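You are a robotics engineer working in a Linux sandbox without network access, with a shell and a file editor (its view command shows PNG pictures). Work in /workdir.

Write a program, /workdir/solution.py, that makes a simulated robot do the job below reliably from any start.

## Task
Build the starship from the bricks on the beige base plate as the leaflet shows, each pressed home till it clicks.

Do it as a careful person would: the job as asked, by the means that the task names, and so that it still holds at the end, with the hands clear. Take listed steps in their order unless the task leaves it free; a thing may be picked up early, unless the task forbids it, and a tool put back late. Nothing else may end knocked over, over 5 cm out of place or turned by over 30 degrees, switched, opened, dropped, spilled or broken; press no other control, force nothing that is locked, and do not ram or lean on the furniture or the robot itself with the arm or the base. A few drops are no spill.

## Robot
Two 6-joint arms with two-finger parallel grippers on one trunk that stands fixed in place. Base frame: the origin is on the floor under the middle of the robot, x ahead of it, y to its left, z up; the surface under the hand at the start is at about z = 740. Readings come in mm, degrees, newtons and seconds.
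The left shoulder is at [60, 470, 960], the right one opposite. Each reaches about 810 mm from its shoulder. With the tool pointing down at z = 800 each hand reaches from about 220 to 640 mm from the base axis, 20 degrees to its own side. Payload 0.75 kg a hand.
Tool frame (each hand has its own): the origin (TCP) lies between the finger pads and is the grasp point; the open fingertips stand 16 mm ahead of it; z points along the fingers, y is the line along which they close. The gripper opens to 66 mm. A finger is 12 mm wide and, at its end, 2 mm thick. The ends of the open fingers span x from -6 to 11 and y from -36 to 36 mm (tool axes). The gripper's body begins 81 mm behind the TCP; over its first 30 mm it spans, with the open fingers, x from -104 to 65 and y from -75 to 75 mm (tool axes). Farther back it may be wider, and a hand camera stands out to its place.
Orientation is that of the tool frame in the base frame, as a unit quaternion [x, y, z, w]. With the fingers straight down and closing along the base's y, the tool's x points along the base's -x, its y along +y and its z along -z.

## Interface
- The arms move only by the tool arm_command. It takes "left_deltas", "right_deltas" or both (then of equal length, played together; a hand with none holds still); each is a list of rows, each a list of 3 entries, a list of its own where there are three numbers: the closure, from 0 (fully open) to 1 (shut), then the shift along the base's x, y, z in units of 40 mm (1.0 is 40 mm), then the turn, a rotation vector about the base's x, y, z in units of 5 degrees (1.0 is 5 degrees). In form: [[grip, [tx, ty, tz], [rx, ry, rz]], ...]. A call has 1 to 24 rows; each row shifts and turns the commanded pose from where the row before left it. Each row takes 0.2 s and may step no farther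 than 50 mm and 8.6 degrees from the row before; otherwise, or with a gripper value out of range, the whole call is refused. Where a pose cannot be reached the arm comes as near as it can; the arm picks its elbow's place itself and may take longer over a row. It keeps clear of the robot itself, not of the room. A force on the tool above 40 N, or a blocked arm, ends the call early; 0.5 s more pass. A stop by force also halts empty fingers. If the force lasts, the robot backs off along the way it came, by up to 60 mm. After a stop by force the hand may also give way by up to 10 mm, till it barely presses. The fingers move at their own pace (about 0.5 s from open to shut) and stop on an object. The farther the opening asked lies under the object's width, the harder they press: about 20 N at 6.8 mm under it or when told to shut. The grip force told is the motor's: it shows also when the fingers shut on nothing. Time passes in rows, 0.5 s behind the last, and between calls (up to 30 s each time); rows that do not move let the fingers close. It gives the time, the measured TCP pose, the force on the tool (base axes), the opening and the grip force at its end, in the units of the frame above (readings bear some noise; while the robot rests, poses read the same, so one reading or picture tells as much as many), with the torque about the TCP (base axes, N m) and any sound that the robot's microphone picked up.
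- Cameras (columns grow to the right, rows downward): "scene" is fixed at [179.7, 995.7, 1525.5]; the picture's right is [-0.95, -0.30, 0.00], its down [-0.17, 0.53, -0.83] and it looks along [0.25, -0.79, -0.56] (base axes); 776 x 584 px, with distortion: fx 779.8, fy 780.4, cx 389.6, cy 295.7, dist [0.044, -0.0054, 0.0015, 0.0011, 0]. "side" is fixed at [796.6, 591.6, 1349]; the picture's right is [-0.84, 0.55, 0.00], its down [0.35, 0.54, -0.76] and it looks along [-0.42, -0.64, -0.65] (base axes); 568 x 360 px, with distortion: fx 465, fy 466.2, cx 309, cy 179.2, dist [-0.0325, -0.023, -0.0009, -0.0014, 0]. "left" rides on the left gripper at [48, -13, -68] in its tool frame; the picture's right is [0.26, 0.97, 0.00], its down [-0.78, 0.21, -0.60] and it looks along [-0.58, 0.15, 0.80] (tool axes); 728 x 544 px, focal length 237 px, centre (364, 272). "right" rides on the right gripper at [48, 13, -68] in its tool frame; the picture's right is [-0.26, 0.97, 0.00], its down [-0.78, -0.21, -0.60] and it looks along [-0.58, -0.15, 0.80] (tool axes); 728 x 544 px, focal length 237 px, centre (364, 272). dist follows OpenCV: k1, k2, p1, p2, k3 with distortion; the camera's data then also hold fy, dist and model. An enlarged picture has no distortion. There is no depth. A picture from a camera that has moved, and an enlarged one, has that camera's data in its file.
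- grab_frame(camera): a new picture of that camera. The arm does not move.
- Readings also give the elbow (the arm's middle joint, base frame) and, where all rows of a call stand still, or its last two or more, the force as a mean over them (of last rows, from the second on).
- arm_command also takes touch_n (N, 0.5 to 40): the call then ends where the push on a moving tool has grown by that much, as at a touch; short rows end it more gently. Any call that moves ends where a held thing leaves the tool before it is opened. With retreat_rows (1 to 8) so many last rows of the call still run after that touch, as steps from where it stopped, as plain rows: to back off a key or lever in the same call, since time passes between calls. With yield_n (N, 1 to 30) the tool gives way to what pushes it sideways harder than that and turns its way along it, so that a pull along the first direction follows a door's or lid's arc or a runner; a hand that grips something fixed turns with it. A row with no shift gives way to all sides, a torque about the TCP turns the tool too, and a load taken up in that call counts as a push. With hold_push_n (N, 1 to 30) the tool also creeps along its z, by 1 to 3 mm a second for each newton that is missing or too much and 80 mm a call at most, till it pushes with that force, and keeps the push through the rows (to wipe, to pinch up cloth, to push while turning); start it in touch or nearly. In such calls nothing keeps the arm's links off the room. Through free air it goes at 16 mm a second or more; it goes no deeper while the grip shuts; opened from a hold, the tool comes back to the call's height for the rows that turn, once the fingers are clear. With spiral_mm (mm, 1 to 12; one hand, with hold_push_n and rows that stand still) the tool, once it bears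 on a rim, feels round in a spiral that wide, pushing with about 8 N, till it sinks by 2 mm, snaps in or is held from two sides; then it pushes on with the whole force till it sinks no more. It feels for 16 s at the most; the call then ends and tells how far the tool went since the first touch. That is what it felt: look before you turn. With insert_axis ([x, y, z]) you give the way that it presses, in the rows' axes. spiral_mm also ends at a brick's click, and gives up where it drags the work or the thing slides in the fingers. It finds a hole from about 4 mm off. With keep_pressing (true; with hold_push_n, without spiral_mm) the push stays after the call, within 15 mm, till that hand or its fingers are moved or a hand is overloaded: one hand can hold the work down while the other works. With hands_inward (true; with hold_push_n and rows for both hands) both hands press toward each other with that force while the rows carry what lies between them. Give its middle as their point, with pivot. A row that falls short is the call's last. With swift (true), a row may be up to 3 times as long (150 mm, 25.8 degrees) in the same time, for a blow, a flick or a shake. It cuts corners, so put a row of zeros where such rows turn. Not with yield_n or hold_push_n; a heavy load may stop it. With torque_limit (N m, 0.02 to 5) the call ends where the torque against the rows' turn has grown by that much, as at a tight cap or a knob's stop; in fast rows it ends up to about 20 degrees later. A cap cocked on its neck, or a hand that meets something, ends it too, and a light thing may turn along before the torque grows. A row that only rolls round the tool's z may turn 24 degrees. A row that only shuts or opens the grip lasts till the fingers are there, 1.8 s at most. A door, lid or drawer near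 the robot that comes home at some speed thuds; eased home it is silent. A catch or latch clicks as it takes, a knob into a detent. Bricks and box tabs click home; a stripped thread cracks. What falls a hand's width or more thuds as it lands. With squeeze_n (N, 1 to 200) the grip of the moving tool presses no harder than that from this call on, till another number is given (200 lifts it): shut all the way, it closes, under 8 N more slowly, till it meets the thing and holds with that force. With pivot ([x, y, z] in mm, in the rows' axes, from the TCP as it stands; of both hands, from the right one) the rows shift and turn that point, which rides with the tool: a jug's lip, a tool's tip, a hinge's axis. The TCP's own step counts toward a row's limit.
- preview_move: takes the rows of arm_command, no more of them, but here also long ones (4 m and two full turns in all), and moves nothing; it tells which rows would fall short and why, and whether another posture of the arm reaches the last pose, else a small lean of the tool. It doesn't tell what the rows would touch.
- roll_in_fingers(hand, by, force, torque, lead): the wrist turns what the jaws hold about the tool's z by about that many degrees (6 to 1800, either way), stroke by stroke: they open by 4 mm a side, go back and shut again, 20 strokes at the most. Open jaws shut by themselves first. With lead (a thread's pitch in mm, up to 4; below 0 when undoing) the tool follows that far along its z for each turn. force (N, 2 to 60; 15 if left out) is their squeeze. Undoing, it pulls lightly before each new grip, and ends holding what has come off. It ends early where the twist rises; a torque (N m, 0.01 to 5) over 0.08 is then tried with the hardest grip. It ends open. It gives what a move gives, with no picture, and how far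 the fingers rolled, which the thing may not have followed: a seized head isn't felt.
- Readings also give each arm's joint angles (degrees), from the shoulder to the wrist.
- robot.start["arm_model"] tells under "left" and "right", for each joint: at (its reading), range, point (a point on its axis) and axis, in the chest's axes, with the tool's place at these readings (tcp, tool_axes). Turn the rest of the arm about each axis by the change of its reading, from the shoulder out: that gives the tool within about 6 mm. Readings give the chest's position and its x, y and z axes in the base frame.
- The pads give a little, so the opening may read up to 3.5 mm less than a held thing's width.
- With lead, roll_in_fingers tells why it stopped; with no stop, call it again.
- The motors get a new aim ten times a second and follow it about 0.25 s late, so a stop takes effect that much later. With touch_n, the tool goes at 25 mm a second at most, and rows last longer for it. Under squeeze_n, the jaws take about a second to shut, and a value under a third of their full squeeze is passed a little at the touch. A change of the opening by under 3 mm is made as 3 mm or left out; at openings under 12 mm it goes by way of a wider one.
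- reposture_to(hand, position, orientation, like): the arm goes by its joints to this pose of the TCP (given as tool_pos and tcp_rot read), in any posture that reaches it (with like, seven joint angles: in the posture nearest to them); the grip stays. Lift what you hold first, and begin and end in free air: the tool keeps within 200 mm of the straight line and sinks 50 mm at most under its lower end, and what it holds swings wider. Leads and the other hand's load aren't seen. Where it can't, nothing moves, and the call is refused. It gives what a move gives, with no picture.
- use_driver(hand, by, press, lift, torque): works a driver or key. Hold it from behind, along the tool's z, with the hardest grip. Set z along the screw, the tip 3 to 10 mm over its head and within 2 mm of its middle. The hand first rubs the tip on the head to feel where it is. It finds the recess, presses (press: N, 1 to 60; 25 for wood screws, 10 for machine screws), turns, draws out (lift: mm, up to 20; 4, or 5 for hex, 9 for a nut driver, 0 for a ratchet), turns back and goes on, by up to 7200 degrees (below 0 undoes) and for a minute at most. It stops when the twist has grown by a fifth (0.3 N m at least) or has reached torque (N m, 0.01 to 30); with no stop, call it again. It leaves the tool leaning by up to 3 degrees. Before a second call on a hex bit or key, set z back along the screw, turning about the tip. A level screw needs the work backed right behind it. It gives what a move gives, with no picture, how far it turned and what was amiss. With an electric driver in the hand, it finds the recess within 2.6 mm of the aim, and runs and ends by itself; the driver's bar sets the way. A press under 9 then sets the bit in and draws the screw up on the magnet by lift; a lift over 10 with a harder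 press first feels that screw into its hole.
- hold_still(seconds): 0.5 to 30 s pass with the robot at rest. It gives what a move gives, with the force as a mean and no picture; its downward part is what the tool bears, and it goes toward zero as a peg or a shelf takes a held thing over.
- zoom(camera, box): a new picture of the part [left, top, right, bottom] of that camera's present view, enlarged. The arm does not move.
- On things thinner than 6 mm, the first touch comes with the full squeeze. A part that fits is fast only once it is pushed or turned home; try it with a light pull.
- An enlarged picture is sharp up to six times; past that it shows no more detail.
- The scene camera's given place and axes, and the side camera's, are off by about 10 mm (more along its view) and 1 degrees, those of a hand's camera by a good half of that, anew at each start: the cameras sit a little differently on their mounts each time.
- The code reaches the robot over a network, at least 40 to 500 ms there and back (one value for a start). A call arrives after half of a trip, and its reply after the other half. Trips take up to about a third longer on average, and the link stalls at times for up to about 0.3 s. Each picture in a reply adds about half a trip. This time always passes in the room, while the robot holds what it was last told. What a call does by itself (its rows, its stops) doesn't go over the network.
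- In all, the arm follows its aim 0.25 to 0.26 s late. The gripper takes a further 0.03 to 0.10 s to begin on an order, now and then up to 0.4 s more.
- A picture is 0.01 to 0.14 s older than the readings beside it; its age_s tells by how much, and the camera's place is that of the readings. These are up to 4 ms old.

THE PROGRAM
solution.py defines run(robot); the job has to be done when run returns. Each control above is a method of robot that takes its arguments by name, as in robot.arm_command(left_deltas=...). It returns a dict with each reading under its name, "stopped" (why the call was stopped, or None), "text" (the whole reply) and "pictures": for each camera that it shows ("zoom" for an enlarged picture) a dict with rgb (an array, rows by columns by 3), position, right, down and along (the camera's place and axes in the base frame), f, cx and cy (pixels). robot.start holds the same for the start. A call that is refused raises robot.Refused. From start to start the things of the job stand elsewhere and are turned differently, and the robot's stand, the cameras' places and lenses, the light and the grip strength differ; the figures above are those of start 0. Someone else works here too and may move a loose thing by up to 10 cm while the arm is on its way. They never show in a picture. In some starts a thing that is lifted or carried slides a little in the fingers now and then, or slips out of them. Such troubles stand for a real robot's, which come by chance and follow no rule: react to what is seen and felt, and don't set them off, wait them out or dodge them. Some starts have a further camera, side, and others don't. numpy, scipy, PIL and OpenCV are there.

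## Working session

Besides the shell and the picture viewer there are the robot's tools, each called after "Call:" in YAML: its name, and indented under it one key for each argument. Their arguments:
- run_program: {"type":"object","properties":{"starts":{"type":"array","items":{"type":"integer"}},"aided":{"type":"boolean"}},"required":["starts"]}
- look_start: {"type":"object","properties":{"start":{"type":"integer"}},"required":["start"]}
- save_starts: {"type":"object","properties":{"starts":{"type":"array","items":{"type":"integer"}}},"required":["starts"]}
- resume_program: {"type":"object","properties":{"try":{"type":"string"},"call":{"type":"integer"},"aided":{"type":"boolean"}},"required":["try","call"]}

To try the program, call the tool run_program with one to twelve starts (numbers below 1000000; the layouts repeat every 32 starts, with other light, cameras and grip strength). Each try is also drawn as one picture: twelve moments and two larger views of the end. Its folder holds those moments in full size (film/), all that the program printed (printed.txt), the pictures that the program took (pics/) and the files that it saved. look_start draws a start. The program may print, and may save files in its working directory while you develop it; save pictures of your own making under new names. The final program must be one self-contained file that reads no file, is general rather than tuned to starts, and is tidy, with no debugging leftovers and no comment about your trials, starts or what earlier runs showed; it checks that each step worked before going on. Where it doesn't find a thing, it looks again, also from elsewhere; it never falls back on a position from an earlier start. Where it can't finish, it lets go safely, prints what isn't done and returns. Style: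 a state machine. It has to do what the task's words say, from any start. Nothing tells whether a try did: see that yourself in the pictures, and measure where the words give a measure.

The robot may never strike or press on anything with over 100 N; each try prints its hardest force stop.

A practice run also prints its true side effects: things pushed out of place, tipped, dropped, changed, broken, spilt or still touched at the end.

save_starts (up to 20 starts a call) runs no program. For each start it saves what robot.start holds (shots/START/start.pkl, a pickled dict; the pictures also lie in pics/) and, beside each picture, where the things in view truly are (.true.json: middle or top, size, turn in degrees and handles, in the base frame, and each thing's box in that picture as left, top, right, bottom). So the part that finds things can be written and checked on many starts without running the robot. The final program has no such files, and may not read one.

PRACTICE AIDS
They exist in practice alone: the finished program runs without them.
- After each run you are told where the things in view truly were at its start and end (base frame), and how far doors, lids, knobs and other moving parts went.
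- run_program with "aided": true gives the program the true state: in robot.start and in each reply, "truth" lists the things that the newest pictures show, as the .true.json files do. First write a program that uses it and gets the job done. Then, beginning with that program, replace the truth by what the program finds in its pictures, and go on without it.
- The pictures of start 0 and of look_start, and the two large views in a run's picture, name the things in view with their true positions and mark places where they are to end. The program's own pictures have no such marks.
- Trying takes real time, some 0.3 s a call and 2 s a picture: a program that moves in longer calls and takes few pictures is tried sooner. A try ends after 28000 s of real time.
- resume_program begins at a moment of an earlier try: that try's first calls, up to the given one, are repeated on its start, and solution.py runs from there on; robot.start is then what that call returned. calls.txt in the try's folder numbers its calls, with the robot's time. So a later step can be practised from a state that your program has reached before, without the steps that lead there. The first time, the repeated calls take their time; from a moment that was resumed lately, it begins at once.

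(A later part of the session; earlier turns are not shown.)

```bash
cd /workdir; cat src/h_build.py
```

```text
# ---------------------------------------------------------------------------
# The state machine
# ---------------------------------------------------------------------------

TIME_LIMIT = 6000.0
CELLS = [np.array([x, y, BOARD_Z]) for y, xs in ((-450, (320, 480, 640)), (-150, (640, 480, 320)),
                                                 (150, (320, 480, 640)), (450, (640, 480, 320))) for x in xs]
FARTHEST = 790.0            # from a shoulder, that a brick can be taken
GENTLE, FIRM = 6, 200       # limits to the squeeze, N
BOTTOM = -Z * HEIGHT / 2
ENGAGED = 1.0               # how high a brick stands on its studs once they have entered it
DIPPED = 1.4                # how low its pivot is once the corner has dipped between them


def around(point, half_x, half_y):
    return point + box_corners((-half_x, -half_y, 0), (half_x, half_y, 0))


def backed_off(tool, distance):
    """The tool raised square to the line along which its fingers close."""
    return shifted(tool, distance * unit(Z - tool[:3, 1] * tool[2, 1]))


def believable(seen, known, eye):
    """A pose as seen, with no more change in depth than its change across the view bears out."""
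    step, sight = (seen - known)[:3, 3], unit(known[:3, 3] - eye)
    most = 1.7 * np.linalg.norm(np.cross(step, sight))
    return shifted(seen, (np.clip(step @ sight, -most, most) - step @ sight) * sight)


class Seat:
    """How a brick stands to its place on the plate, in the frame of that place."""

    def __init__(self, place, brick, eye):
        self.pose = inverse(place) @ brick
        self.height = self.offset(BOTTOM)[2]
        angles = turn_of(self.pose[:3, :3])
        self.yaw, self.tilt = angles[2], np.linalg.norm(angles[:2])
        self.sight = apply(self.pose, BOTTOM) - apply(inverse(place), eye)

    def offset(self, point):
        return apply(self.pose, point) - point

    def misfit(self, height):
        """Its sideways offset if it stands that high; a picture tells depth less well than the rest."""
        return np.linalg.norm((self.offset(BOTTOM) - self.sight * (self.height - height) / self.sight[2])[:2])


class Builder:
    """Each state is a method that returns the next state:

    calibrate_cameras > calibrate_arms > survey > identify > lay_out > choose > inspect > grasp > weigh > decide, then
    set_down > choose, or approach > land > hook > level > press > release > verify (> tamp > verify) > accept > choose.
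    A brick that doesn't go on leads to lift_off > decide; one that isn't where it should be to lost, or search, > survey.
    The last part, or the last try, leads to finish.
    """

    def __init__(self, robot):
        self.sounds, self.tries = Counter(), Counter()      # both since the last part was done
        self.arms = [Arm(robot, side, self.sounds) for side in ("left", "right")]
        self.arm, self.scene = self.arms[0], Scene()
        self.planner = Planner(self.scene, self.arms)
        self.cells, self.suspects, self.spots = CELLS, [], []       # where to look: roughly, at any rate, if need be
        self.home = self.last_place = self.plan = self.correction = None
        self.held = self.cell = self.corner = self.seat = self.touched_at = None
        self.on_studs = False       # the held brick may have taken hold of studs
        self.unsure = False         # a brick has popped loose, and a later click may be its own

    def run(self):
        state = self.calibrate_cameras
        while state is not None:
            try:
                state = state()
            except Dropped:
                state = self.dropped
            except (self.arm.robot.Refused, ValueError, cv2.error):
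                state = self.recover if self.again("recover", 6) else None
            if state is not None and not self.arm.loaded and self.arm.reply["time"] > TIME_LIMIT:
                state = self.finish
        for part in LEAFLET:
            if part not in self.scene.built:
                print(f"Not done: {part}.")

    def again(self, name, limit):
        """Counts a try; tells whether it is within the limit."""
        self.tries[name] += 1
        return self.tries[name] <= limit

    @property
    def clicked(self):
        return self.sounds["click"] > self.sounds["pop"]

    # ---- Moving and looking ----

    def travel(self, target):
        load = [apply(self.held, self.plan.brick.shape.extremes)] if self.arm.loaded else []
        return any(self.arm.travel(target, self.scene.ceiling, load, clearance) for clearance in (20.0, 60.0))

    def park(self):
        target = pose(tool_rotation(0), (300, 400 * self.arm.sign, 980))
        if self.arm.tool[2, 3] < 900:
            self.travel(target)
        self.arm.swing(target)

    def use(self, arm):
        if arm is not self.arm:
            self.park()
            self.arm = arm

    def nearest_arm(self, point):
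        return min(self.arms, key=lambda arm: np.linalg.norm(point - arm.chain.shoulder) - 15 * (arm is self.arm))

    def viewer(self, spot):
        """The arm that looks at a spot. On the plate, where the ship may hide it, the arms take turns."""
        on_plate = np.linalg.norm((spot - self.scene.plate[:3, 3])[:2]) < 80
        return self.arms[(self.arms.index(self.nearest_arm(spot)) + on_plate * self.tries["search"]) % 2]

    def face(self, point, distance, tilt=12, swing=0.0):
        """Takes the hand camera to where it sees a point from this distance, clear of the fingers."""
        arm, tools, costs = self.arm, [], []
        for angle, share in itertools.product(range(tilt, 56, 3), (1.0, 0.5, 0.0)):
            rotation = tool_rotation(arm.chain.bearing(point) + share * swing, angle)
            tools.append(pose(rotation, point - rotation @ (distance * turn(-Y * 12) @ Z + arm.mount[:3, 3])))
            costs.append(0.1 * angle - 12 * share + max(arm.chain.bends(tools[-1])[1] - MAX_STRETCH, 0))
        if not arm.loaded:
            arm.set_opening(FULL_OPENING)
        self.travel(tools[(arm.chain.strain(np.array(tools)).clip(max=HOPELESS) + costs).argmin()])

    def look(self, points):
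        """A picture around the points, without the brick in the hand."""
        picture = self.arm.look(points)
        if self.arm.loaded:
            picture = picture.without([apply(self.arm.tool @ self.held, self.plan.brick.shape.extremes)], 0.5)
        return picture

    def find_plate(self):
        """Looks for the plate near its last place, then farther off. Returns the picture that shows it, or None."""
        scene = self.scene
        for distance, reach, swing in ((210, 25, 0), (330, 110, 0), (330, 110, -35), (330, 110, 35)):
            self.face(scene.plate[:3, 3], distance, swing=swing)
            picture = self.look(around(scene.plate[:3, 3], 70 + reach, 70 + reach))
            fit = search_plate(picture, scene.parts(), levelled(scene.plate), reach)
            if fit.share > 0.5 and fit.outline > 0.5:
                if np.linalg.norm(difference(fit.pose, scene.plate)[:2]) > 30:
                    self.home = levelled(fit.pose)
                scene.plate = fit.pose
                return picture
        return None

    def track(self, picture, guess):
        """Follows the plate in a picture from close by."""
        parts = self.scene.parts()
        fit = count_studs(picture, parts, track_plate(picture, parts, guess), guess)
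        if fit.share < 0.55 or fit.outline < 0.55:
            fit = max(fit, search_plate(picture, parts, guess, 20), key=lambda f: f.score)
        if fit.share > 0.42:
            self.scene.plate = fit.pose
        return fit.share > 0.42

    def measure_hold(self, guesses=(), blockers=()):
        """Finds from a close-up how the brick sits in the fingers; without guesses, whether it has slid in them."""
        arm, brick = self.arm, self.plan.brick
        picture = arm.look(apply(arm.tool @ self.held, 1.5 * brick.shape.corners)).unmasked()
        blockers, starts = [*arm.fingers(0.8), *blockers], guesses or [self.held]
        before = rate_pose(picture, [(brick.shape, np.eye(4))], arm.tool @ self.held, blockers)
        steps = [np.zeros(6)] + [sign * step for step in np.diag([2.5, 0, 2.5, 0, 8, 0])[[0, 2, 4]] for sign in (1, -1)]
        fit = Fit(before.pose)
        for step, start in itertools.product(steps, starts):
            fit = max(fit, fit_brick(picture, brick, arm.tool @ nudged(start, step), blockers), key=lambda f: f.score)
            if not guesses and fit.share > brick.share - 0.08:
                break
        if fit.share > 0.4 and (guesses or fit.share > before.share + 0.04):
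            seen = fit.pose if guesses else believable(fit.pose, before.pose, picture.eye)
            self.held, brick.share = inverse(arm.tool) @ seen, fit.share
        return fit.share > 0.4

    def watch(self, wide=False):
        """Measures the held brick against its place on the plate."""
        arm, scene, guess = self.arm, self.scene, self.scene.plate
        if self.touched_at is not None:
            guess = shifted(guess, (apply(arm.tool @ self.held, BOTTOM) - self.touched_at) * (0.5, 0.5, 0))
        near = pose(turn(Z * heading_of(-arm.tool[:3, 0])), apply(guess @ self.cell, BOTTOM))
        region = apply(guess, PLATE_CORNERS) if wide else apply(near, box_corners((-55, -48, 0), (25, 48, 0)))
        picture = self.look(region)
        seen = self.track(picture, guess) & self.measure_hold(blockers=scene.blockers())
        self.seat = Seat(scene.plate @ self.cell, arm.tool @ self.held, picture.eye)
        self.touched_at = apply(arm.tool @ self.held, BOTTOM) if self.seat.height < 8 else None
        return seen

    def over_cell(self, height, outward, lean=1.0):
        """The tool's pose with the brick leaning on its low corner, which is so far above and outside its place."""
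        leaned = leaning(self.plan.brick.shape, self.corner, lean)
        return self.scene.plate @ self.cell @ shifted(leaned, np.r_[outward * self.corner, height]) @ inverse(self.held)

    def pry(self):
        """Rolls the held brick off the studs, toward the plate's middle; bearing down keeps the plate flat."""
        arm, foot = self.arm, apply(self.arm.tool @ self.held, BOTTOM)
        across = unit(arm.tool[:3, 1] * (1, 1, 0))
        across *= np.copysign(1, (self.scene.plate[:3, 3] - foot) @ across)
        edge = apply(inverse(arm.tool), foot + across * (arm.opening + 1) / 2)
        arm.push(8, edge, pause=0)
        arm.turn_about(edge, np.outer((4, 8, 13, 18, 18, 18), np.cross(Z, across)))
        arm.push(0, edge)

    def lifts_plate(self):
        """Raises the held brick off the studs. Tells whether the plate came along, and if so sets it down again."""
        arm, scene = self.arm, self.scene
        start, plate = arm.tool, scene.plate
        foot = apply(inverse(plate) @ start @ self.held, BOTTOM)
        arm.glide(shifted(start, Z * 14), stride=4, learn=False)
        found = self.track(self.look(apply(plate, PLATE_CORNERS)), plate)
        self.on_studs = not found or (apply(scene.plate, foot) - apply(plate, foot))[2] > 5
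        if self.on_studs:
            scene.plate = plate
            arm.glide(shifted(start, -Z), stride=4, learn=False)
        return self.on_studs

    def seen_in_place(self, picture):
        scene, brick = self.scene, self.plan.brick
        brick.pose = scene.plate @ self.cell
        fit = fit_brick(picture, brick, brick.pose, scene.blockers())
        self.seat = Seat(brick.pose, fit.pose, picture.eye)
        return fit.share > 0.4 and self.seat.misfit(0.5) < 1.5 and abs(self.seat.yaw) < 6 and self.seat.tilt < 8

    def let_go(self, opening):
        arm = self.arm
        if arm.loaded:
            self.plan.brick.pose = arm.tool @ self.held
        arm.loaded = self.on_studs = False
        arm.move_fingers(min(opening, FULL_OPENING), squeeze_n=FIRM)
        arm.glide(backed_off(arm.tool, 40), stride=10, learn=False)

    def note_brick(self, picture, spot, reach, known=None, leaning=()):
        """Puts the brick that a picture shows near a spot on record, in place of the known one. Returns it or None."""
        scene = self.scene
        brick = scene.identify(picture, spot, reach, known, leaning if known is None else [known.shape])
        if known in scene.bricks:
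            scene.bricks.remove(known)
        if brick is None:
            self.last_place = spot
            return None
        if known or self.plan and np.linalg.norm(difference(brick.pose, self.plan.brick.pose)[:3]) < 8:
            brick.moves, brick.failed = self.plan.brick.moves, self.plan.brick.failed
        seen, brick.pose = brick.pose, scene.rested(brick, picture.eye)
        self.correction = seen[:3, 3] - brick.pose[:3, 3]
        scene.bricks.append(brick)
        return brick

    def note_released(self):
        """Looks where the brick lies that the hand has just let go."""
        brick = self.plan.brick
        brick.moves += 1
        place = brick.pose[:3, 3]
        found = self.note_brick(self.arm.look(around(place, 50, 50)), place, 20, brick)
        return self.choose if found else self.lost

    def glance(self, spots):
        """Notes the bricks that are in plain view at these spots, looking at several from one place."""
        scene = self.scene
        while spots := [spot for spot in spots if not scene.explains(spot)]:
            first = min(spots, key=lambda spot: np.linalg.norm(spot - self.arm.tool[:3, 3])
                        + 1000 * (self.nearest_arm(spot) is not self.arm))
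            group = [spot for spot in spots if np.linalg.norm(spot - first) < 150]
            spots = [spot for spot in spots if np.linalg.norm(spot - first) >= 150]
            self.use(self.nearest_arm(first))
            self.face((np.min(group, axis=0) + np.max(group, axis=0)) / 2, 240)
            for spot in itertools.filterfalse(scene.explains, group):
                picture = self.arm.look(around(spot, 50, 50))
                brick = self.note_brick(picture, spot, 20)
                if brick and not picture.shows(apply(brick.pose, brick.shape.outline + 7 * unit(brick.shape.outline))).all():
                    scene.bricks.remove(brick)

    def strays(self):
        """The spots where something loose lies on the plate."""
        self.use(self.nearest_arm(self.scene.plate[:3, 3]))
        picture = self.find_plate()
        return [] if picture is None else self.scene.strays(picture)

    # ---- States: getting to know the robot and the table ----

    def calibrate_cameras(self):
        for self.arm in self.arms:
            self.park()
        for self.arm in self.arms:
            for heading in (0, 40, -40):
                self.arm.swing(pose(tool_rotation(heading, 0.4 * abs(heading)), (300, 400 * self.arm.sign, 980)))
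                if self.arm.calibrate_camera():
                    break
        return self.calibrate_arms

    def calibrate_arms(self):
        """Both arms look at the plate from several sides; their joint readings are corrected to agree."""
< truncated lines 295-370 >
...is doubtful, and every other time all, is identified afresh."""
        if not self.again("search", 5):
            return self.finish
        scene = self.scene
        doubtful = [brick for brick in scene.bricks if self.tries["search"] % 2 == 0 or scene.surplus(brick) > 0]
        scene.bricks = [brick for brick in scene.bricks if brick not in doubtful]
        self.cells = CELLS
        self.suspects = self.strays() + sorted((brick.pose[:3, 3] for brick in doubtful), key=lambda place: place[1])
        return self.survey

    # ---- States: taking a brick ----

    def choose(self):
        """Picks the easiest part of the step that is due, unless another brick has to be moved first."""
        scene = self.scene
        left = [part for part in LEAFLET if part not in scene.built]
        if not left or not self.again("choose", 25):
            return self.finish
        options = [(brick, part) for part in left for brick in scene.bricks
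                   if part.step == left[0].step and same_kind(brick, part)]
        strays = [brick for brick in scene.bricks if scene.on_plate(brick)]
        if strays:
            options = [option for option in options if strays == [option[0]]] or [(brick, None) for brick in strays]
        plans = [plan for plan in itertools.starmap(self.planner.picking, options) if plan.cost < np.inf]
        if not plans or scene.surplus(plans[0].brick) > 0 and self.tries["search"] < 1:
            return self.search
        self.plan = min(plans, key=lambda plan: plan.cost + 0.3 * (plan.arm is not self.arm) + 30 * max(0.75 - plan.brick.share, 0))
        if self.plan.cramped and self.again("clear", 3):
            plans = [self.planner.picking(brick, None) for brick in self.planner.in_the_way(self.plan.brick, self.plan.part)]
            self.plan = min([plan for plan in plans if plan.cost < np.inf and not plan.cramped],
                            key=lambda plan: plan.cost, default=self.plan)
        self.tries["inspect"] = 0
        return self.inspect

    def inspect(self):
        """Makes sure of the brick from just above it, and plans the grip anew."""
        plan, place = self.plan, self.plan.brick.pose[:3, 3]
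        self.use(plan.arm)
        self.arm.set_opening(min(max(plan.opening, 44.0), FULL_OPENING))
        arrived = self.travel(backed_off(plan.brick.pose @ plan.askew, 32))
        brick = self.note_brick(self.arm.look(around(place, 42, 42)), place, 16, plan.brick)
        if brick is None or not arrived:
            plan.brick.failed.append(plan.brick.pose @ plan.askew)
        if brick is None:
            return self.lost
        if not same_kind(brick, plan.brick) or self.scene.on_plate(brick) != self.scene.on_plate(plan.brick):
            return self.choose
        self.plan = self.planner.picking(brick, plan.part, self.arm, 1 + 12 * self.tries["inspect"])
        if self.plan.cost == np.inf or self.plan.cramped > plan.cramped and self.again("cramped", 2):
            return self.choose
        change = difference(brick.pose @ self.plan.askew, plan.brick.pose @ plan.askew)
        if self.plan.arm is self.arm and np.linalg.norm(change[3:]) < 20:
            return self.grasp
        return self.inspect if self.again("inspect", 3) else self.choose

    def grasp(self):
        """Closes gently, and firmly only on the brick's faces: one that is caught by its edges would shoot away."""
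        plan, arm, brick = self.plan, self.arm, self.plan.brick
        seen = shifted(brick.pose, self.correction)
        arm.glide(backed_off(seen @ plan.askew, 28), pause=0)
        arm.move_fingers(min(plan.opening, FULL_OPENING))
        for height in (13.0, 1.0):
            if not arm.glide(backed_off(seen @ plan.askew, height), stride=5):
                return self.missed
            fit = fit_brick(arm.look(apply(seen, 1.6 * brick.shape.corners)).unmasked(), brick, seen, arm.fingers())
            if fit.share < 0.4:
                return self.missed
            seen = pose(seen[:3, :3], fit.pose[:3, 3])
        arm.settle(seen @ plan.askew, TIPS, np.array([2.0, 2.0, 0.9, 3, 3, 5]), rounds=5)
        arm.move_fingers(0.0, squeeze_n=GENTLE)
        if abs(arm.opening - np.ptp(brick.shape.extremes @ plan.held[:3, 1])) < 2:
            arm.move_fingers(0.0, squeeze_n=FIRM)
        if arm.opening < (7 if self.scene.on_plate(brick) else EMPTY_OPENING):
            return self.missed
        self.held, self.correction = inverse(plan.held), inverse(arm.tool) @ seen
        self.scene.bricks.remove(brick)
        arm.loaded, self.on_studs = True, self.scene.on_plate(brick) and brick.pose[2, 2] > 0.99
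        return self.weigh

    def missed(self):
        plan = self.plan
        plan.brick.failed.append(plan.brick.pose @ plan.askew)
        self.let_go(plan.opening)
        return self.note_released()

    def weigh(self):
        """Lifts the brick and sees how it sits in the fingers. One that is caught askew is put down in the open;
        on the plate, where the fingers may have caught the ship, they let go on the spot."""
        arm, taken_at = self.arm, self.arm.tool
        if self.on_studs:
            self.pry()
            if self.lifts_plate():
                return self.missed
        arm.glide_through([shifted(arm.tool, Z * 6), shifted(taken_at, Z * 28)], stride=7)
        self.tries["approach"] = self.tries["tamp"] = 0
        if self.measure_hold([self.held, self.correction]):
            return self.decide
        if not self.scene.on_plate(self.plan.brick):
            return self.set_down
        arm.glide(taken_at, stride=7)
        return self.missed

    def decide(self):
        """Whether the brick can be pressed on as it sits in the fingers, or had better be put down first."""
        plan, arm = self.plan, self.arm
        if plan.part is None or arm.reading("grip_force") < 2 * GENTLE:
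            return self.set_down
        cost, self.cell = (column[0] for column in self.planner.placing(arm, inverse(self.held)[None], plan.part))
        if cost > SET_DOWN and cost >= self.planner.setting_down(arm, plan.brick, self.held, plan.part)[0]:
            return self.set_down
        return self.approach

    def set_down(self):
        """Puts the brick on a free spot, turned so that it is easier to take from there."""
        arm, brick = self.arm, self.plan.brick
        target = self.planner.setting_down(arm, brick, self.held, self.plan.part)[1]
        if not self.travel(shifted(target, Z * 14)) and self.again("set down", 3):
            brick.failed.append(target)
            return self.set_down
        arm.glide(shifted(target, -Z), stride=4, learn=False)
        self.let_go(arm.opening + 12)
        brick.pose = self.scene.fallen(brick)
        return self.note_released()

    def dropped(self):
        """The brick has left the fingers: it is looked for below them."""
        self.last_place = apply(self.arm.tool, self.held[:3, 3])
        self.let_go(RELEASE_OPENING)
        return self.lost

    # ---- States: pressing it on ----

    def approach(self):
        """Brings the brick over its place and finds the plate beneath it."""
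        held, corners = self.held, self.planner.low_corners(self.arm, self.held, self.plan.part, self.cell)
        self.corner, self.touched_at = corners[self.tries["approach"] // 2 % len(corners)], None
        if not self.again("approach", 6):
            return self.regrip
        self.travel(self.over_cell(26, 2.0))
        if not self.watch(wide=True):
            return self.regrip if self.find_plate() is None else self.decide
        slid = np.linalg.norm(difference(self.held, held) / (1, 1, 1, 3, 3, 3))
        return self.land if slid < 1.5 else self.decide

    def regrip(self):
        """The brick doesn't go on with this grip, so another will be preferred."""
        self.planner.failed.append(self.scene.plate @ self.cell @ inverse(self.held))
        return self.set_down

    def land(self):
        """Comes down leaning, so that the low corner dips between the studs a little outside its place."""
        arm, self.on_studs, self.tries["hook"] = self.arm, True, 0
        clear = 1.1 + 1.6 * np.abs(self.scene.away_from_neighbour(self.plan.part) @ self.cell[:3, :2])
        arm.glide(self.over_cell(8, clear), stride=4)
        arm.glide_through([self.over_cell(4, clear), self.over_cell(-1.2, np.minimum(clear, 1.4))], stride=2.7, learn=False)
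        return self.hook if self.watch() else self.lift_off

    def hook(self):
        """Draws the low corner in against its stud; if it hasn't dipped, it is first moved over the gap."""
        pivot = pivot_of(self.plan.brick.shape, self.corner)
        offset = self.seat.offset(pivot)
        outward, dipped = offset[:2] * self.corner, offset[2] < DIPPED
        if dipped and np.abs(outward + 0.05).max() < 0.45 + 0.13 * self.tries["hook"]:
            return self.level
        if offset[2] > 4.5 or np.abs(outward).max() > 4.5 or not self.again("hook", 5):
            return self.lift_off
        goal = np.minimum(outward, 0) - 0.9 if dipped and outward.min() > -0.6 else 0.9
        self.arm.slide(apply(self.held, pivot), (self.scene.plate @ self.cell)[:3, :2] @ ((goal - outward) * self.corner))
        return self.hook if self.watch() else self.lift_off

    def level(self):
        """Rights the brick about its low corner under a light load, and twists it if the studs don't enter."""
        arm, shape = self.arm, self.plan.brick.shape
        arm.glide_through([self.over_cell(-3.0, -0.5, lean) for lean in np.linspace(1, 0, 7)], learn=False)
        for twists_left in (2, 1, 0):
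            if not self.watch():
                return self.lift_off
            if self.seat.misfit(ENGAGED) < 0.45 and abs(self.seat.yaw) < 1.3 and self.seat.height < 1.5:
                return self.press
            if self.clicked and self.seat.misfit(0.5) < 1.5:
                return self.release
            if self.seat.misfit(STUD_HEIGHT) > 1.1 or self.seat.height > 3:
                break
            if twists_left:
                arm.wiggle(apply(self.held, BOTTOM), Z * (6 - 0.7 * shape.length), -Z * self.seat.yaw)
        return self.press if self.seat.misfit(ENGAGED) < 1.0 and self.seat.height < 3 else self.lift_off

    def press(self):
        """Bears down on the brick till it clicks, is well on its studs, or slides in the fingers."""
        arm, held, point = self.arm, self.held, apply(self.held, BOTTOM)
        for force in (15, 21):
            if self.clicked or not arm.push(force, point) or self.clicked or not self.watch():
                break
            if self.seat.height > 1.3 and (force > 15 or self.seat.misfit(STUD_HEIGHT) > 0.6):
                arm.push(2, point)
                return self.lift_off
            if np.linalg.norm(difference(self.held, held)[:3]) > 1.0 or self.seat.height < 0.8 < self.plan.brick.shape.length - 2:
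                break
        arm.push(2, point)
        return self.release

    def lift_off(self):
        """Takes the brick up for another try, unless it turns out that the studs have entered it."""
        return self.release if self.lifts_plate() else self.decide

    def release(self):
        """Lets go; if the plate has wandered, it is first slid back by the brick, in a grip too light to pry."""
        arm, scene = self.arm, self.scene
        drift = difference(self.home, scene.plate) * (1, 1, 0, 0, 0, 1)
        if max(np.linalg.norm(drift[:2]) / 12, abs(drift[5]) / 7) > (1 if self.cell[2, 3] < HEIGHT else 2):
            on_hand = inverse(arm.tool) @ scene.plate
            arm.move_fingers(0.0, squeeze_n=GENTLE)
            arm.glide(nudged(scene.plate, drift + (0, 0, 1.5, 0, 0, 0)) @ inverse(on_hand), stride=3, learn=False)
            scene.plate = arm.tool @ on_hand
        self.let_go(RELEASE_OPENING + 2 * (self.plan.brick.shape.form == "round"))
        return self.verify

    def verify(self):
        """A part is done when it has clicked and is seen in its place."""
        scene, brick = self.scene, self.plan.brick
        picture = self.arm.look(apply(scene.plate, PLATE_CORNERS))
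        if not (self.track(picture.without([apply(brick.pose, brick.shape.extremes)], 1.0), scene.plate)
                and self.seen_in_place(picture)):
            picture = self.find_plate()
            if picture is None:
                return self.finish
            if not self.seen_in_place(picture):
                return self.note_released()
        return self.accept if self.clicked and (self.tries["tamp"] or not self.unsure) else self.tamp

    def tamp(self):
        """Presses on the brick with the fingertips, rocking them; after a pop, also on the parts around it."""
        arm, scene = self.arm, self.scene
        ways = self.planner.tampings(arm, self.plan.part, self.cell, scene.built if self.sounds["pop"] else [])
        if not self.again("tamp", len(ways)):
            return self.accept if self.sounds["click"] or self.seat.misfit(0) < 0.45 else self.note_released()
        tool, point, forces = ways[self.tries["tamp"] - 1]
        step = arm.miss(scene.plate @ tool, point)
        if np.linalg.norm(step[:3]) > 60 or np.linalg.norm(step[3:]) > 25:
            self.travel(shifted(scene.plate @ tool, Z * 34))
            self.track(arm.look(apply(scene.plate, PLATE_CORNERS)), scene.plate)
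        target, clicks = scene.plate @ tool, self.sounds["click"]
        arm.move_fingers(TAMP_OPENING)
        arm.glide_through([shifted(target, Z * 20), shifted(target, Z * 7)], stride=8)
        arm.settle(shifted(target, Z * 5), point, np.array([1.2, 1.2, 2.5, 3, 3, 5]), rounds=4)
        arm.glide(shifted(target, -Z * 2.5), stride=3, learn=False)
        for force in forces:
            if not arm.push(force, point) or self.sounds["click"] > clicks:
                break
            if not arm.wiggle(point, 5 * np.cross(target[:3, 1], Z)) or self.sounds["click"] > clicks:
                break
        arm.push(0, point, pause=0)
        arm.glide(shifted(target, Z * 20), stride=12, learn=False, pause=0)
        arm.set_opening(44.0)
        self.travel(backed_off(scene.plate @ self.cell @ inverse(self.held), 40))
        return self.verify

    def accept(self):
        self.scene.built.append(self.plan.part)
        self.unsure |= not self.clicked
        for record in (self.sounds, self.tries, self.planner.failed):
            record.clear()
        return self.choose

    def recover(self):
        """A move was refused or a picture made no sense: what is held is put down, and the table is looked over."""
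        self.arm.aim_guessed = True
        if self.arm.loaded:
            return self.missed if self.on_studs else self.set_down
        if self.tries["recover"] > 3:
            return self.finish
        return self.calibrate_arms if self.home is None else self.search

    def finish(self):
        """Takes the hands away."""
        self.park()


def run(robot):
    Builder(robot).run()
```

```bash
cd /workdir; grep -n "LEAFLET = " -A 26 src/f_chart.py; echo; sed -n 628,790p runs/039_start141/log.txt | cut -c1-190
```

```text
161:LEAFLET = [leaflet_part(*entry) for entry in (
162-    (2, "dark grey", "2x4", 2, 6, 1), (2, "dark grey", "2x4", 6, 6, 1),
163-    (3, "white", "2x3 slope", 10, 6, 1),
164-    (4, "white", "2x4", 2, 1, 1), (4, "white", "2x4", 2, 11, 1),
165-    (5, "red", "2x2 slope", 6, 1, 1), (5, "red", "2x2 slope", 6, 11, 1),
166-    (6, "grey", "2x6", 4, 1, 2, True), (6, "grey", "2x6", 4, 7, 2, True),
167-    (7, "white", "2x3", 6, 6, 2), (7, "black", "2x2", 2, 6, 2),
168-    (8, "white", "2x2 slope", 9, 6, 2),
169-    (9, "black", "round", 2, 1, 2), (9, "black", "round", 2, 11, 2),
170-    (10, "red", "2x4", 3, 6, 3),
171-    (11, "blue", "2x2 slope", 7, 6, 3),
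172-    (12, "red", "2x2 slope", 4, 1, 3), (12, "red", "2x2 slope", 4, 11, 3),
173-    (13, "white", "2x3 slope", 3, 6, 4),
174-)]
175-
176-
177-@dataclass(eq=False)
178-class Brick:
179-    """A loose brick."""
180-    colour: str
181-    shape: Solid
182-    pose: np.ndarray
183-    share: float = 1.0
184-    lead: float = 0.0                               # by how much its colour has fitted better than any other
185-    moves: int = 0                                  # how often it has been put down
186-    failed: list = field(default_factory=list)      # tool poses at which a grip on it has failed
187-

[935] CHOOSE t=1559 built 12, loose 7 drift [11.4  4.5  1.2]
[935] INSPECT t=1559 black round for 9 at [ 327. -382.  745.]: right cost 3.0 tilt 0 heading 5 twist 0 opening 24
[937]    id 937 [ 327. -382.  745.] black round 0.81 [ 0.1 -0.4 -1.2] down [-0.  0. -1.] 1.5s
[937] GRASP t=1567 black round for 9 at [ 327. -382.  745.]: right cost 3.0 tilt 0 heading 5 twist 0 opening 24 corr [ 0.4 -0.1 -1.2]
[944]    settle True 1 [ 0.4  0.2 -0.4  0.1 -0.  -0.1]
[945]    close 6 15.0 6.6 t=1579.2 width 15.8 axis [0. 1. 0.]
[946]    close 200 14.3 27.4 t=1580.4 width 15.8 axis [0. 1. 0.]
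[948]    hold True 0.70 [-0.8 -0.1  0.2 -0.3 -0.6 -0. ] y -0.07 w 14.3 26.9
[948] APPROACH t=1582 cost 1.4
[948]    corners [(-1, 1), (-1, -1)] tilt 0 heading 79 bearing 46 J [ 47.  51.  63.  -2.  67. -29.] away [-1.  0.]
[949]      travel miss [ 3.3  3.4  8.1  0.7 -0.9  0.3] joints [ 49.  41.  79.  -7.  52. -24.]
[951]    approach out [5.82 4.61] h 17.76 rot [-8.3 -6.1 -0.3]  b 0.70 pl 0.76 0.78 [0.2 0.2 0.3 0. ] Fz 2.2
[951] LAND t=1587 
[955]    land     out [2.49 1.18] h -0.61 rot [-9.  -6.6 -0. ]  b 0.70 pl 0.76 0.81 [-0.   0.   0.   0.1] Fz 3.3
[956]       slide meant [-3.4 -2.1] got [-3.5 -4.1  0.3] joints [ -19   12  -15   -8 -120  -22]
[958]    hook     out [-0.54 -0.31] h -0.41 rot [-9.6 -7.6 -0.2]  b 0.70 pl 0.74 0.79 [-0.5 -2.6  0.1  0.3] Fz 3.8
[961]    hold True 0.54 [ 0.  -0.1 -0.2  0.4 -0.9  0.2] y -0.13 w 14.3 26.7
[961]    level    out [-0.34 -0.18] h 0.08 rot [-0.8 -1.7  0.2] mid h 0.30 mis 0.04 b 0.54 pl 0.70 0.69 [-1.2 -0.4 -0.4 -0.1] Fz 4.9
[962]    push 15 F [4.7, 5.3, 15.2]
[964]    hold True 0.55 [ 0.   0.2 -0.3 -0.5  1.2  0.6] y 0.08 w 14.3 26.7
[964]    press    out [-0.27 -0.01] h -0.42 rot [-0.4 -0.6 -0.4] mid h -0.33 mis 0.47 b 0.55 pl 0.70 0.72 [ 0.3 -0.1  0.1 -0. ] Fz 15.2
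[965]    push 21 F [4.5, 4.2, 19.2]
[967]    hold True 0.55 [ 0.  -0.1 -0.9 -0.3  0.4 -0.4] y -0.02 w 14.3 27.2
[967]    press    out [-0.12 -0.09] h -0.23 rot [-0.2 -0.2  0. ] mid h -0.19 mis 0.50 b 0.55 pl 0.69 0.71 [-0.1  0.1 -0.   0. ] Fz 19.2
[968]    push 2 F [2.6, 2.4, 0.7]
[968] RELEASE t=1609 
[971]    verify   out [0.16 -0.29] h -0.21 rot [-1.3  0.8  0.6] mid h -0.17 mis 0.55 b 0.55 pl 0.72 0.71 [ 0.7  4.6 -0.2 -1. ] Fz -3.5
[971] TAMP t=1613 
[971]    tamping 1/2 at [0.  0.  6.5] tilt 10 turn [ 9.7 -1.  -1.2]
[974]    settle True 1 [ 0.   0.3 -1.5  0.1  0.1 -0.4]
[976]    push 24 F [0.7, 2.0, 22.0]
[977]    wiggle F [-0.4, -1.2, 21.0]
[978]    push 33 F [5.2, 4.7, 34.6]
[979]    wiggle F [-0.7, 0.0, 26.9]
[980]    push 0 F [1.1, -0.1, -0.1]
[983]    verify   out [-0.00 -0.13] h -0.10 rot [-0.3  0.1 -0. ] mid h -0.08 mis 0.38 b 0.55 pl 0.73 0.74 [-0.1 -0.2 -0.   0.2] Fz 0.1
[983] TAMP t=1633 
[983]    tamping 2/2 at [0.  0.  6.5] tilt 10 turn [ 9.7 -1.2 -0.2]
[986]    settle True 1 [ 0.1  0.2  1.7  0.  -0.  -0. ]
[988]    push 33 F [6.6, 8.1, 33.5]
[989]    wiggle F [-2.0, -0.8, 30.5]
[990]      STOPPED stopped in row 3 (right hand): the force on the tool passed its limit at 44 N (the readings are from after the
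[990]    push 46 F [0.3, -0.2, 1.6]
[991]    push 0 F [-0.1, -0.4, 0.3]
[993]      resync
[996]    verify   out [-0.01 0.01] h 0.04 rot [ 0.5  0.2 -0.3] mid h -0.02 mis 0.37 b 0.55 pl 0.73 0.74 [1.6 0.6 0.1 0.8] Fz -0.1
[996] TAMP t=1652 
[996] ACCEPT t=1652 {'click': 0, 'pop': 0}
[996] CHOOSE t=1652 built 13, loose 6 drift [8.8 4.4 1.6]
[996] INSPECT t=1652 black round for 9 at [478. 193. 754.]: left cost 10.3 tilt 0 heading -53 twist 0 opening 24
[997]      travel miss [-3.1 -0.9 -5.5 -0.3  1.  -0.1] joints [ 16. -19. 124.  -1.  75.  19.]
[1000]    id 1000 [478. 193. 754.] black round 0.78 [ 0.1 -0.7 -0.9] down [ 0. -0. -1.] 1.2s
[1000] GRASP t=1662 black round for 9 at [477. 193. 754.]: left cost 10.4 tilt 0 heading -54 twist 0 opening 24 corr [ 0.3 -0.1 -0.9]
[1007]    settle True 1 [-0.2 -0.2 -0.4  0.2  0.3 -0.1]
[1008]    close 6 15.4 8.6 t=1674.3 width 15.8 axis [0.9 0.5 0. ]
[1009]    close 200 14.7 29.7 t=1675.4 width 15.8 axis [0.9 0.5 0. ]
[1011]    hold True 0.94 [ 0.1  0.2  1.3  0.  -0.2 -0.1] y 0.16 w 14.7 29.2
[1011]    setting_down 12.3 [382.  14. 771.] tilt 5 heading -90
[1011] SET_DOWN t=1677 
[1011]    setting_down 12.3 [382.  14. 771.] tilt 5 heading -90
[1016]    id 1016 [381.  17. 754.] black round 0.73 [-0.  -0.  -2.3] down [ 0. -0. -1.] 1.1s
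[1016] CHOOSE t=1689 built 13, loose 6 drift [8.8 4.4 1.6]
[1016] INSPECT t=1689 black round for 9 at [380.  18. 754.]: right cost 4.4 tilt 10 heading 59 twist 0 opening 24
[1020]    id 1020 [380.  18. 754.] black round 0.67 [ 0.6  0.9 -2.3] down [ 0.  0. -1.] 2.8s
[1020] GRASP t=1701 black round for 9 at [380.  18. 754.]: right cost 4.4 tilt 9 heading 60 twist 0 opening 24 corr [ 0.9  0.9 -2.3]
[1028]    settle True 2 [ 0.8  0.8  0.6  0.1  0.  -0.1]
[1029]    close 6 15.0 5.1 t=1715.3 width 15.8 axis [-1.  0.  0.]
[1030]    close 200 14.3 24.9 t=1716.9 width 15.8 axis [-1.  0.  0.]
[1032]    hold True 0.85 [-1.2 -0.2  0.9  0.6  0.2  0.2] y -0.24 w 14.3 25.0
[1032] APPROACH t=1719 cost 5.0
[1032]    corners [(-1, -1), (1, -1)] tilt 10 heading 80 bearing 40 J [ 38.  55.  55.   7.  64. -43.] away [ 0. -1.]
[1035]    approach out [0.81 1.18] h 27.82 rot [ 9.2 -7.2  0.3]  b 0.85 pl 0.75 0.80 [-0.4  0.4  0.4 -0.1] Fz 2.0
[1035] LAND t=1723 
[1039]    land     out [0.73 1.70] h -0.37 rot [ 8.7 -6.7 -0. ]  b 0.85 pl 0.73 0.80 [ 0.3  0.2 -0.2 -0.2] Fz 4.1
[1040]       slide meant [-1.6 -2.6] got [-1.8 -2.9 -0. ] joints [ 14  16 -16 -10 -81   2]
[1042]    hold True 0.65 [-0.2  0.   0.2 -0.   0.7 -0. ] y -0.20 w 14.3 24.6
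[1042]    hook     out [-0.44 -0.89] h -0.42 rot [ 8.5 -7.3 -0.1]  b 0.65 pl 0.72 0.80 [-0.5 -0.5  0.   0.1] Fz 5.8
[1043]       slide meant [1.3 1.8] got [ 1.2  1.9 -0.1] joints [ -5   1 -18 -15  90  14]
[1045]    hook     out [-0.43 -0.93] h -0.54 rot [ 8.  -6.9  0.1]  b 0.65 pl 0.70 0.79 [ 1.1  2.  -0.  -0.2] Fz 5.3
[1046]       slide meant [1.3 1.8] got [0.5 1.4 0.2] joints [-10  -2  -7   7  55 -13]
[1048]    hook     out [-0.41 -1.00] h -0.61 rot [ 7.7 -6.6  0.2]  b 0.65 pl 0.70 0.79 [ 0.5  1.5  0.3 -0. ] Fz 4.7
[1049]       slide meant [1.3 1.9] got [1.  1.7 0. ] joints [ -7  -1 -11   0  74   0]
[1051]    hook     out [-0.39 -1.01] h -0.65 rot [ 7.3 -6.   0.1]  b 0.65 pl 0.72 0.80 [1.  1.7 0.1 0.1] Fz 5.3
[1054]    hold True 0.60 [ 0.   0.  -0.   0.2  1.4  0.4] y -0.20 w 14.3 24.8
[1054]    level    out [-0.21 -0.85] h -0.24 rot [-0.7 -0.7 -0.3] mid h -0.24 mis 0.10 b 0.60 pl 0.73 0.83 [-0.4 -0.5 -0.4 -0.1] Fz 5.1
[1055]    push 15 F [4.6, 3.4, 11.0]
[1057]    hold True 0.54 [-0.4 -0.  -2.5  0.3 -1.7  0.2] y -0.20 w 14.3 25.0
[1057]    press    out [-0.18 -0.69] h 0.11 rot [ 0.5 -1.1 -0.5] mid h 0.25 mis 0.11 b 0.54 pl 0.75 0.84 [ 0.3  0.8  0.4 -0. ] Fz 11.0
[1058]      HEARD pop, click
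[1058]      text heard: pop, click
[1058]    push 2 F [-2.2, -2.2, 0.4]
[1058] RELEASE t=1754 
[1061]    verify   out [0.04 -0.00] h 0.03 rot [-0.  -0.6 -0.4] mid h 0.08 mis 0.52 b 0.54 pl 0.77 0.82 [ 0.8  0.7 -0.5 -0. ] Fz -3.1
[1061] TAMP t=1757 
[1061]    tamping 1/8 at [-0.   0.   6.5] tilt 14 turn [ 4.4 -0.9 -0.5]
[1063]    settle True 0 [ 0.7 -0.1 -1.2 -0.1  0.  -0.1]
[1065]    push 24 F [8.1, 6.8, 23.3]
[1066]    wiggle F [-3.5, -0.4, 22.0]
[1067]    push 33 F [2.3, 2.0, 35.8]
[1068]      STOPPED stopped in row 7 (right hand): the force on the tool passed its limit at 43 N (the readings are from after the
[1068]    wiggle F [5.3, 5.3, 4.5]
[1069]    push 0 F [4.0, 4.1, 2.0]
[1071]      resync
[1074]    verify   out [-0.10 -0.00] h 0.01 rot [-0.2 -1.  -0.1] mid h 0.07 mis 0.47 b 0.54 pl 0.78 0.83 [-1.  -0.6  0.2  0.1] Fz -0.1
[1074] TAMP t=1777 
[1074]    tamping 2/8 at [-0.   0.   6.5] tilt 14 turn [ 4.2 -1.4 -0.8]
[1076]    settle True 0 [ 0.1 -0.3 -0.8 -0.  -0.   0.1]
[1078]    push 33 F [8.1, 6.9, 35.6]
[1079]    wiggle F [1.4, 0.7, 30.3]
[1080]      STOPPED stopped in row 3 (right hand): the force on the tool passed its limit at 48 N (the readings are from after the
[1080]    push 46 F [-2.5, -2.1, 0.8]
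[1081]    push 0 F [-1.0, -1.1, 0.3]
[1083]      resync
[1086]    verify   out [0.10 -0.07] h -0.25 rot [-0.8  0.8  0.6] mid h -0.39 mis 0.61 b 0.54 pl 0.76 0.82 [0.7 1.2 0.  0.1] Fz 0.2
[1086] TAMP t=1794 
[1086]    tamping 3/8 at [-16.   16.    6.5] tilt 14 turn [  2.8  -4.1 -90.6]
[1091]    settle True 1 [0.1 0.2 0.9 0.2 0.1 0.4]
[1093]    push 24 F [1.9, 0.4, 21.6]
[1094]    wiggle F [0.6, 0.1, 24.9]
[1095]    push 0 F [-0.8, -0.6, 1.0]
[1098]    verify   out [-0.18 -0.22] h -0.37 rot [-0.  -1.2  0.2] mid h -0.27 mis 0.42 b 0.54 pl 0.77 0.81 [ 0.  -1.2  0.  -0.1] Fz -0.8
[1098] TAMP t=1819 
[1098]    tamping 4/8 at [ 2.8 16.   6.5] tilt 20 turn [  5.6  -9.3 -90.9]
[1103]    settle True 1 [-0.   0.2 -1.  -0.3  0.   0.5]
[1105]    push 24 F [1.3, 0.6, 25.0]
[1106]    wiggle F [1.2, -0.2, 24.8]
[1107]    push 0 F [-3.7, -4.3, 1.0]
[1110]    verify   out [-0.09 -0.04] h -0.17 rot [-0.6 -1.  -0.5] mid h -0.13 mis 0.60 b 0.54 pl 0.79 0.82 [-0.6 -2.2 -0.2  0. ] Fz -1.1
[1110] TAMP t=1844 
[1110]    tamping 5/8 at [-34.8  16.    6.5] tilt 10 turn [ -0.8  -0.6 -91. ]
[1115]    settle True 1 [-0.5  0.2 -1.6  0.5  0.2 -0.1]
[1117]    push 24 F [3.1, 2.6, 22.0]
[1118]    wiggle F [3.5, 2.6, 25.1]
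[1119]    push 0 F [1.7, 0.8, 2.6]
[1122]    verify   out [-0.20 -0.29] h -0.41 rot [ 0.1 -1.3 -0.1] mid h -0.30 mis 0.40 b 0.54 pl 0.77 0.81 [ 1.5  1.3  0.  -0.2] Fz -0.8
[1122] TAMP t=1868 
[1122]    tamping 6/8 at [-0.  29.3 -3.1] tilt 20 turn [ 9.4 -3.1 -1.4]
[1125]    settle True 1 [-0.9 -0.4 -1.1 -0.2  0.3  0.2]
[1127]    push 24 F [2.8, 3.6, 22.9]
[1128]    wiggle F [-1.0, 0.6, 21.5]
[1129]    push 0 F [-0.2, -0.7, 2.8]
[1131]      travel miss [ 2.   1.2  6.8  0.3 -0.4 -0.3] joints [ 37.  51.  58.   7.  66. -44.]
[1132]    verify   out [-0.18 -0.27] h -0.15 rot [ 0.6 -1.2 -0.1] mid h 0.00 mis 0.29 b 0.54 pl 0.77 0.81 [1.6 1.2 0.3 0. ] Fz -1.8
[1132] TAMP t=1885 
[1132]    tamping 7/8 at [-40.   -0.    6.5] tilt 10 turn [-0.5 -1.1 -1.2]
[1135]    settle True 1 [-0.9  0.1 -0.2  0.1  0.3 -0.3]
[1137]    push 24 F [2.6, 3.6, 20.6]
[1138]    wiggle F [0.9, 1.7, 23.5]
[1139]    push 0 F [-4.0, -3.3, -0.1]
[1142]    verify   out [-0.10 -0.02] h -0.13 rot [-0.5 -0.5  0.3] mid h -0.14 mis 0.53 b 0.54 pl 0.77 0.82 [ 0.7  1.  -0.2  0.2] Fz 0.1
[1142] TAMP t=1901 
[1142]    tamping 8/8 at [-40.   36.    6.5] tilt 14 turn [ 4.2 -1.6 -0.6]
[1147]    settle True 1 [ 0.9 -0.1 -0.4  0.3 -0.  -0.6]
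[1149]    push 24 F [7.5, 7.5, 22.6]
[1150]    wiggle F [2.4, 1.9, 23.3]
[1151]    push 0 F [-1.0, -2.1, 3.7]
[1154]    verify   out [-0.12 -0.20] h -0.33 rot [ 0. -1. -0.] mid h -0.24 mis 0.43 b 0.54 pl 0.77 0.82 [ 1.3  1.3 -0.4  0.2] Fz -1.6
[1154] TAMP t=1920 
[1154] ACCEPT t=1920 {'click': 1, 'pop': 1}
[1154] CHOOSE t=1920 built 14, loose 5 drift [ 0.8 -4.2  1.8]
[1154] INSPECT t=1920 red 2x4 for 10 at [553.  45. 754.]: left cost 17.6 tilt 30 heading -9 twist 14 opening 28
[1158]    id 1158 [553.  45. 754.] red 2x4 0.94 [-0.1  0.6  0.3] down [-0. -0. -1.] 1.2s
[1158] GRASP t=1930 red 2x4 for 10 at [553.  46. 754.]: left cost 17.5 tilt 30 heading -9 twist 14 opening 28 corr [-0.3 -0.   0.3]
```

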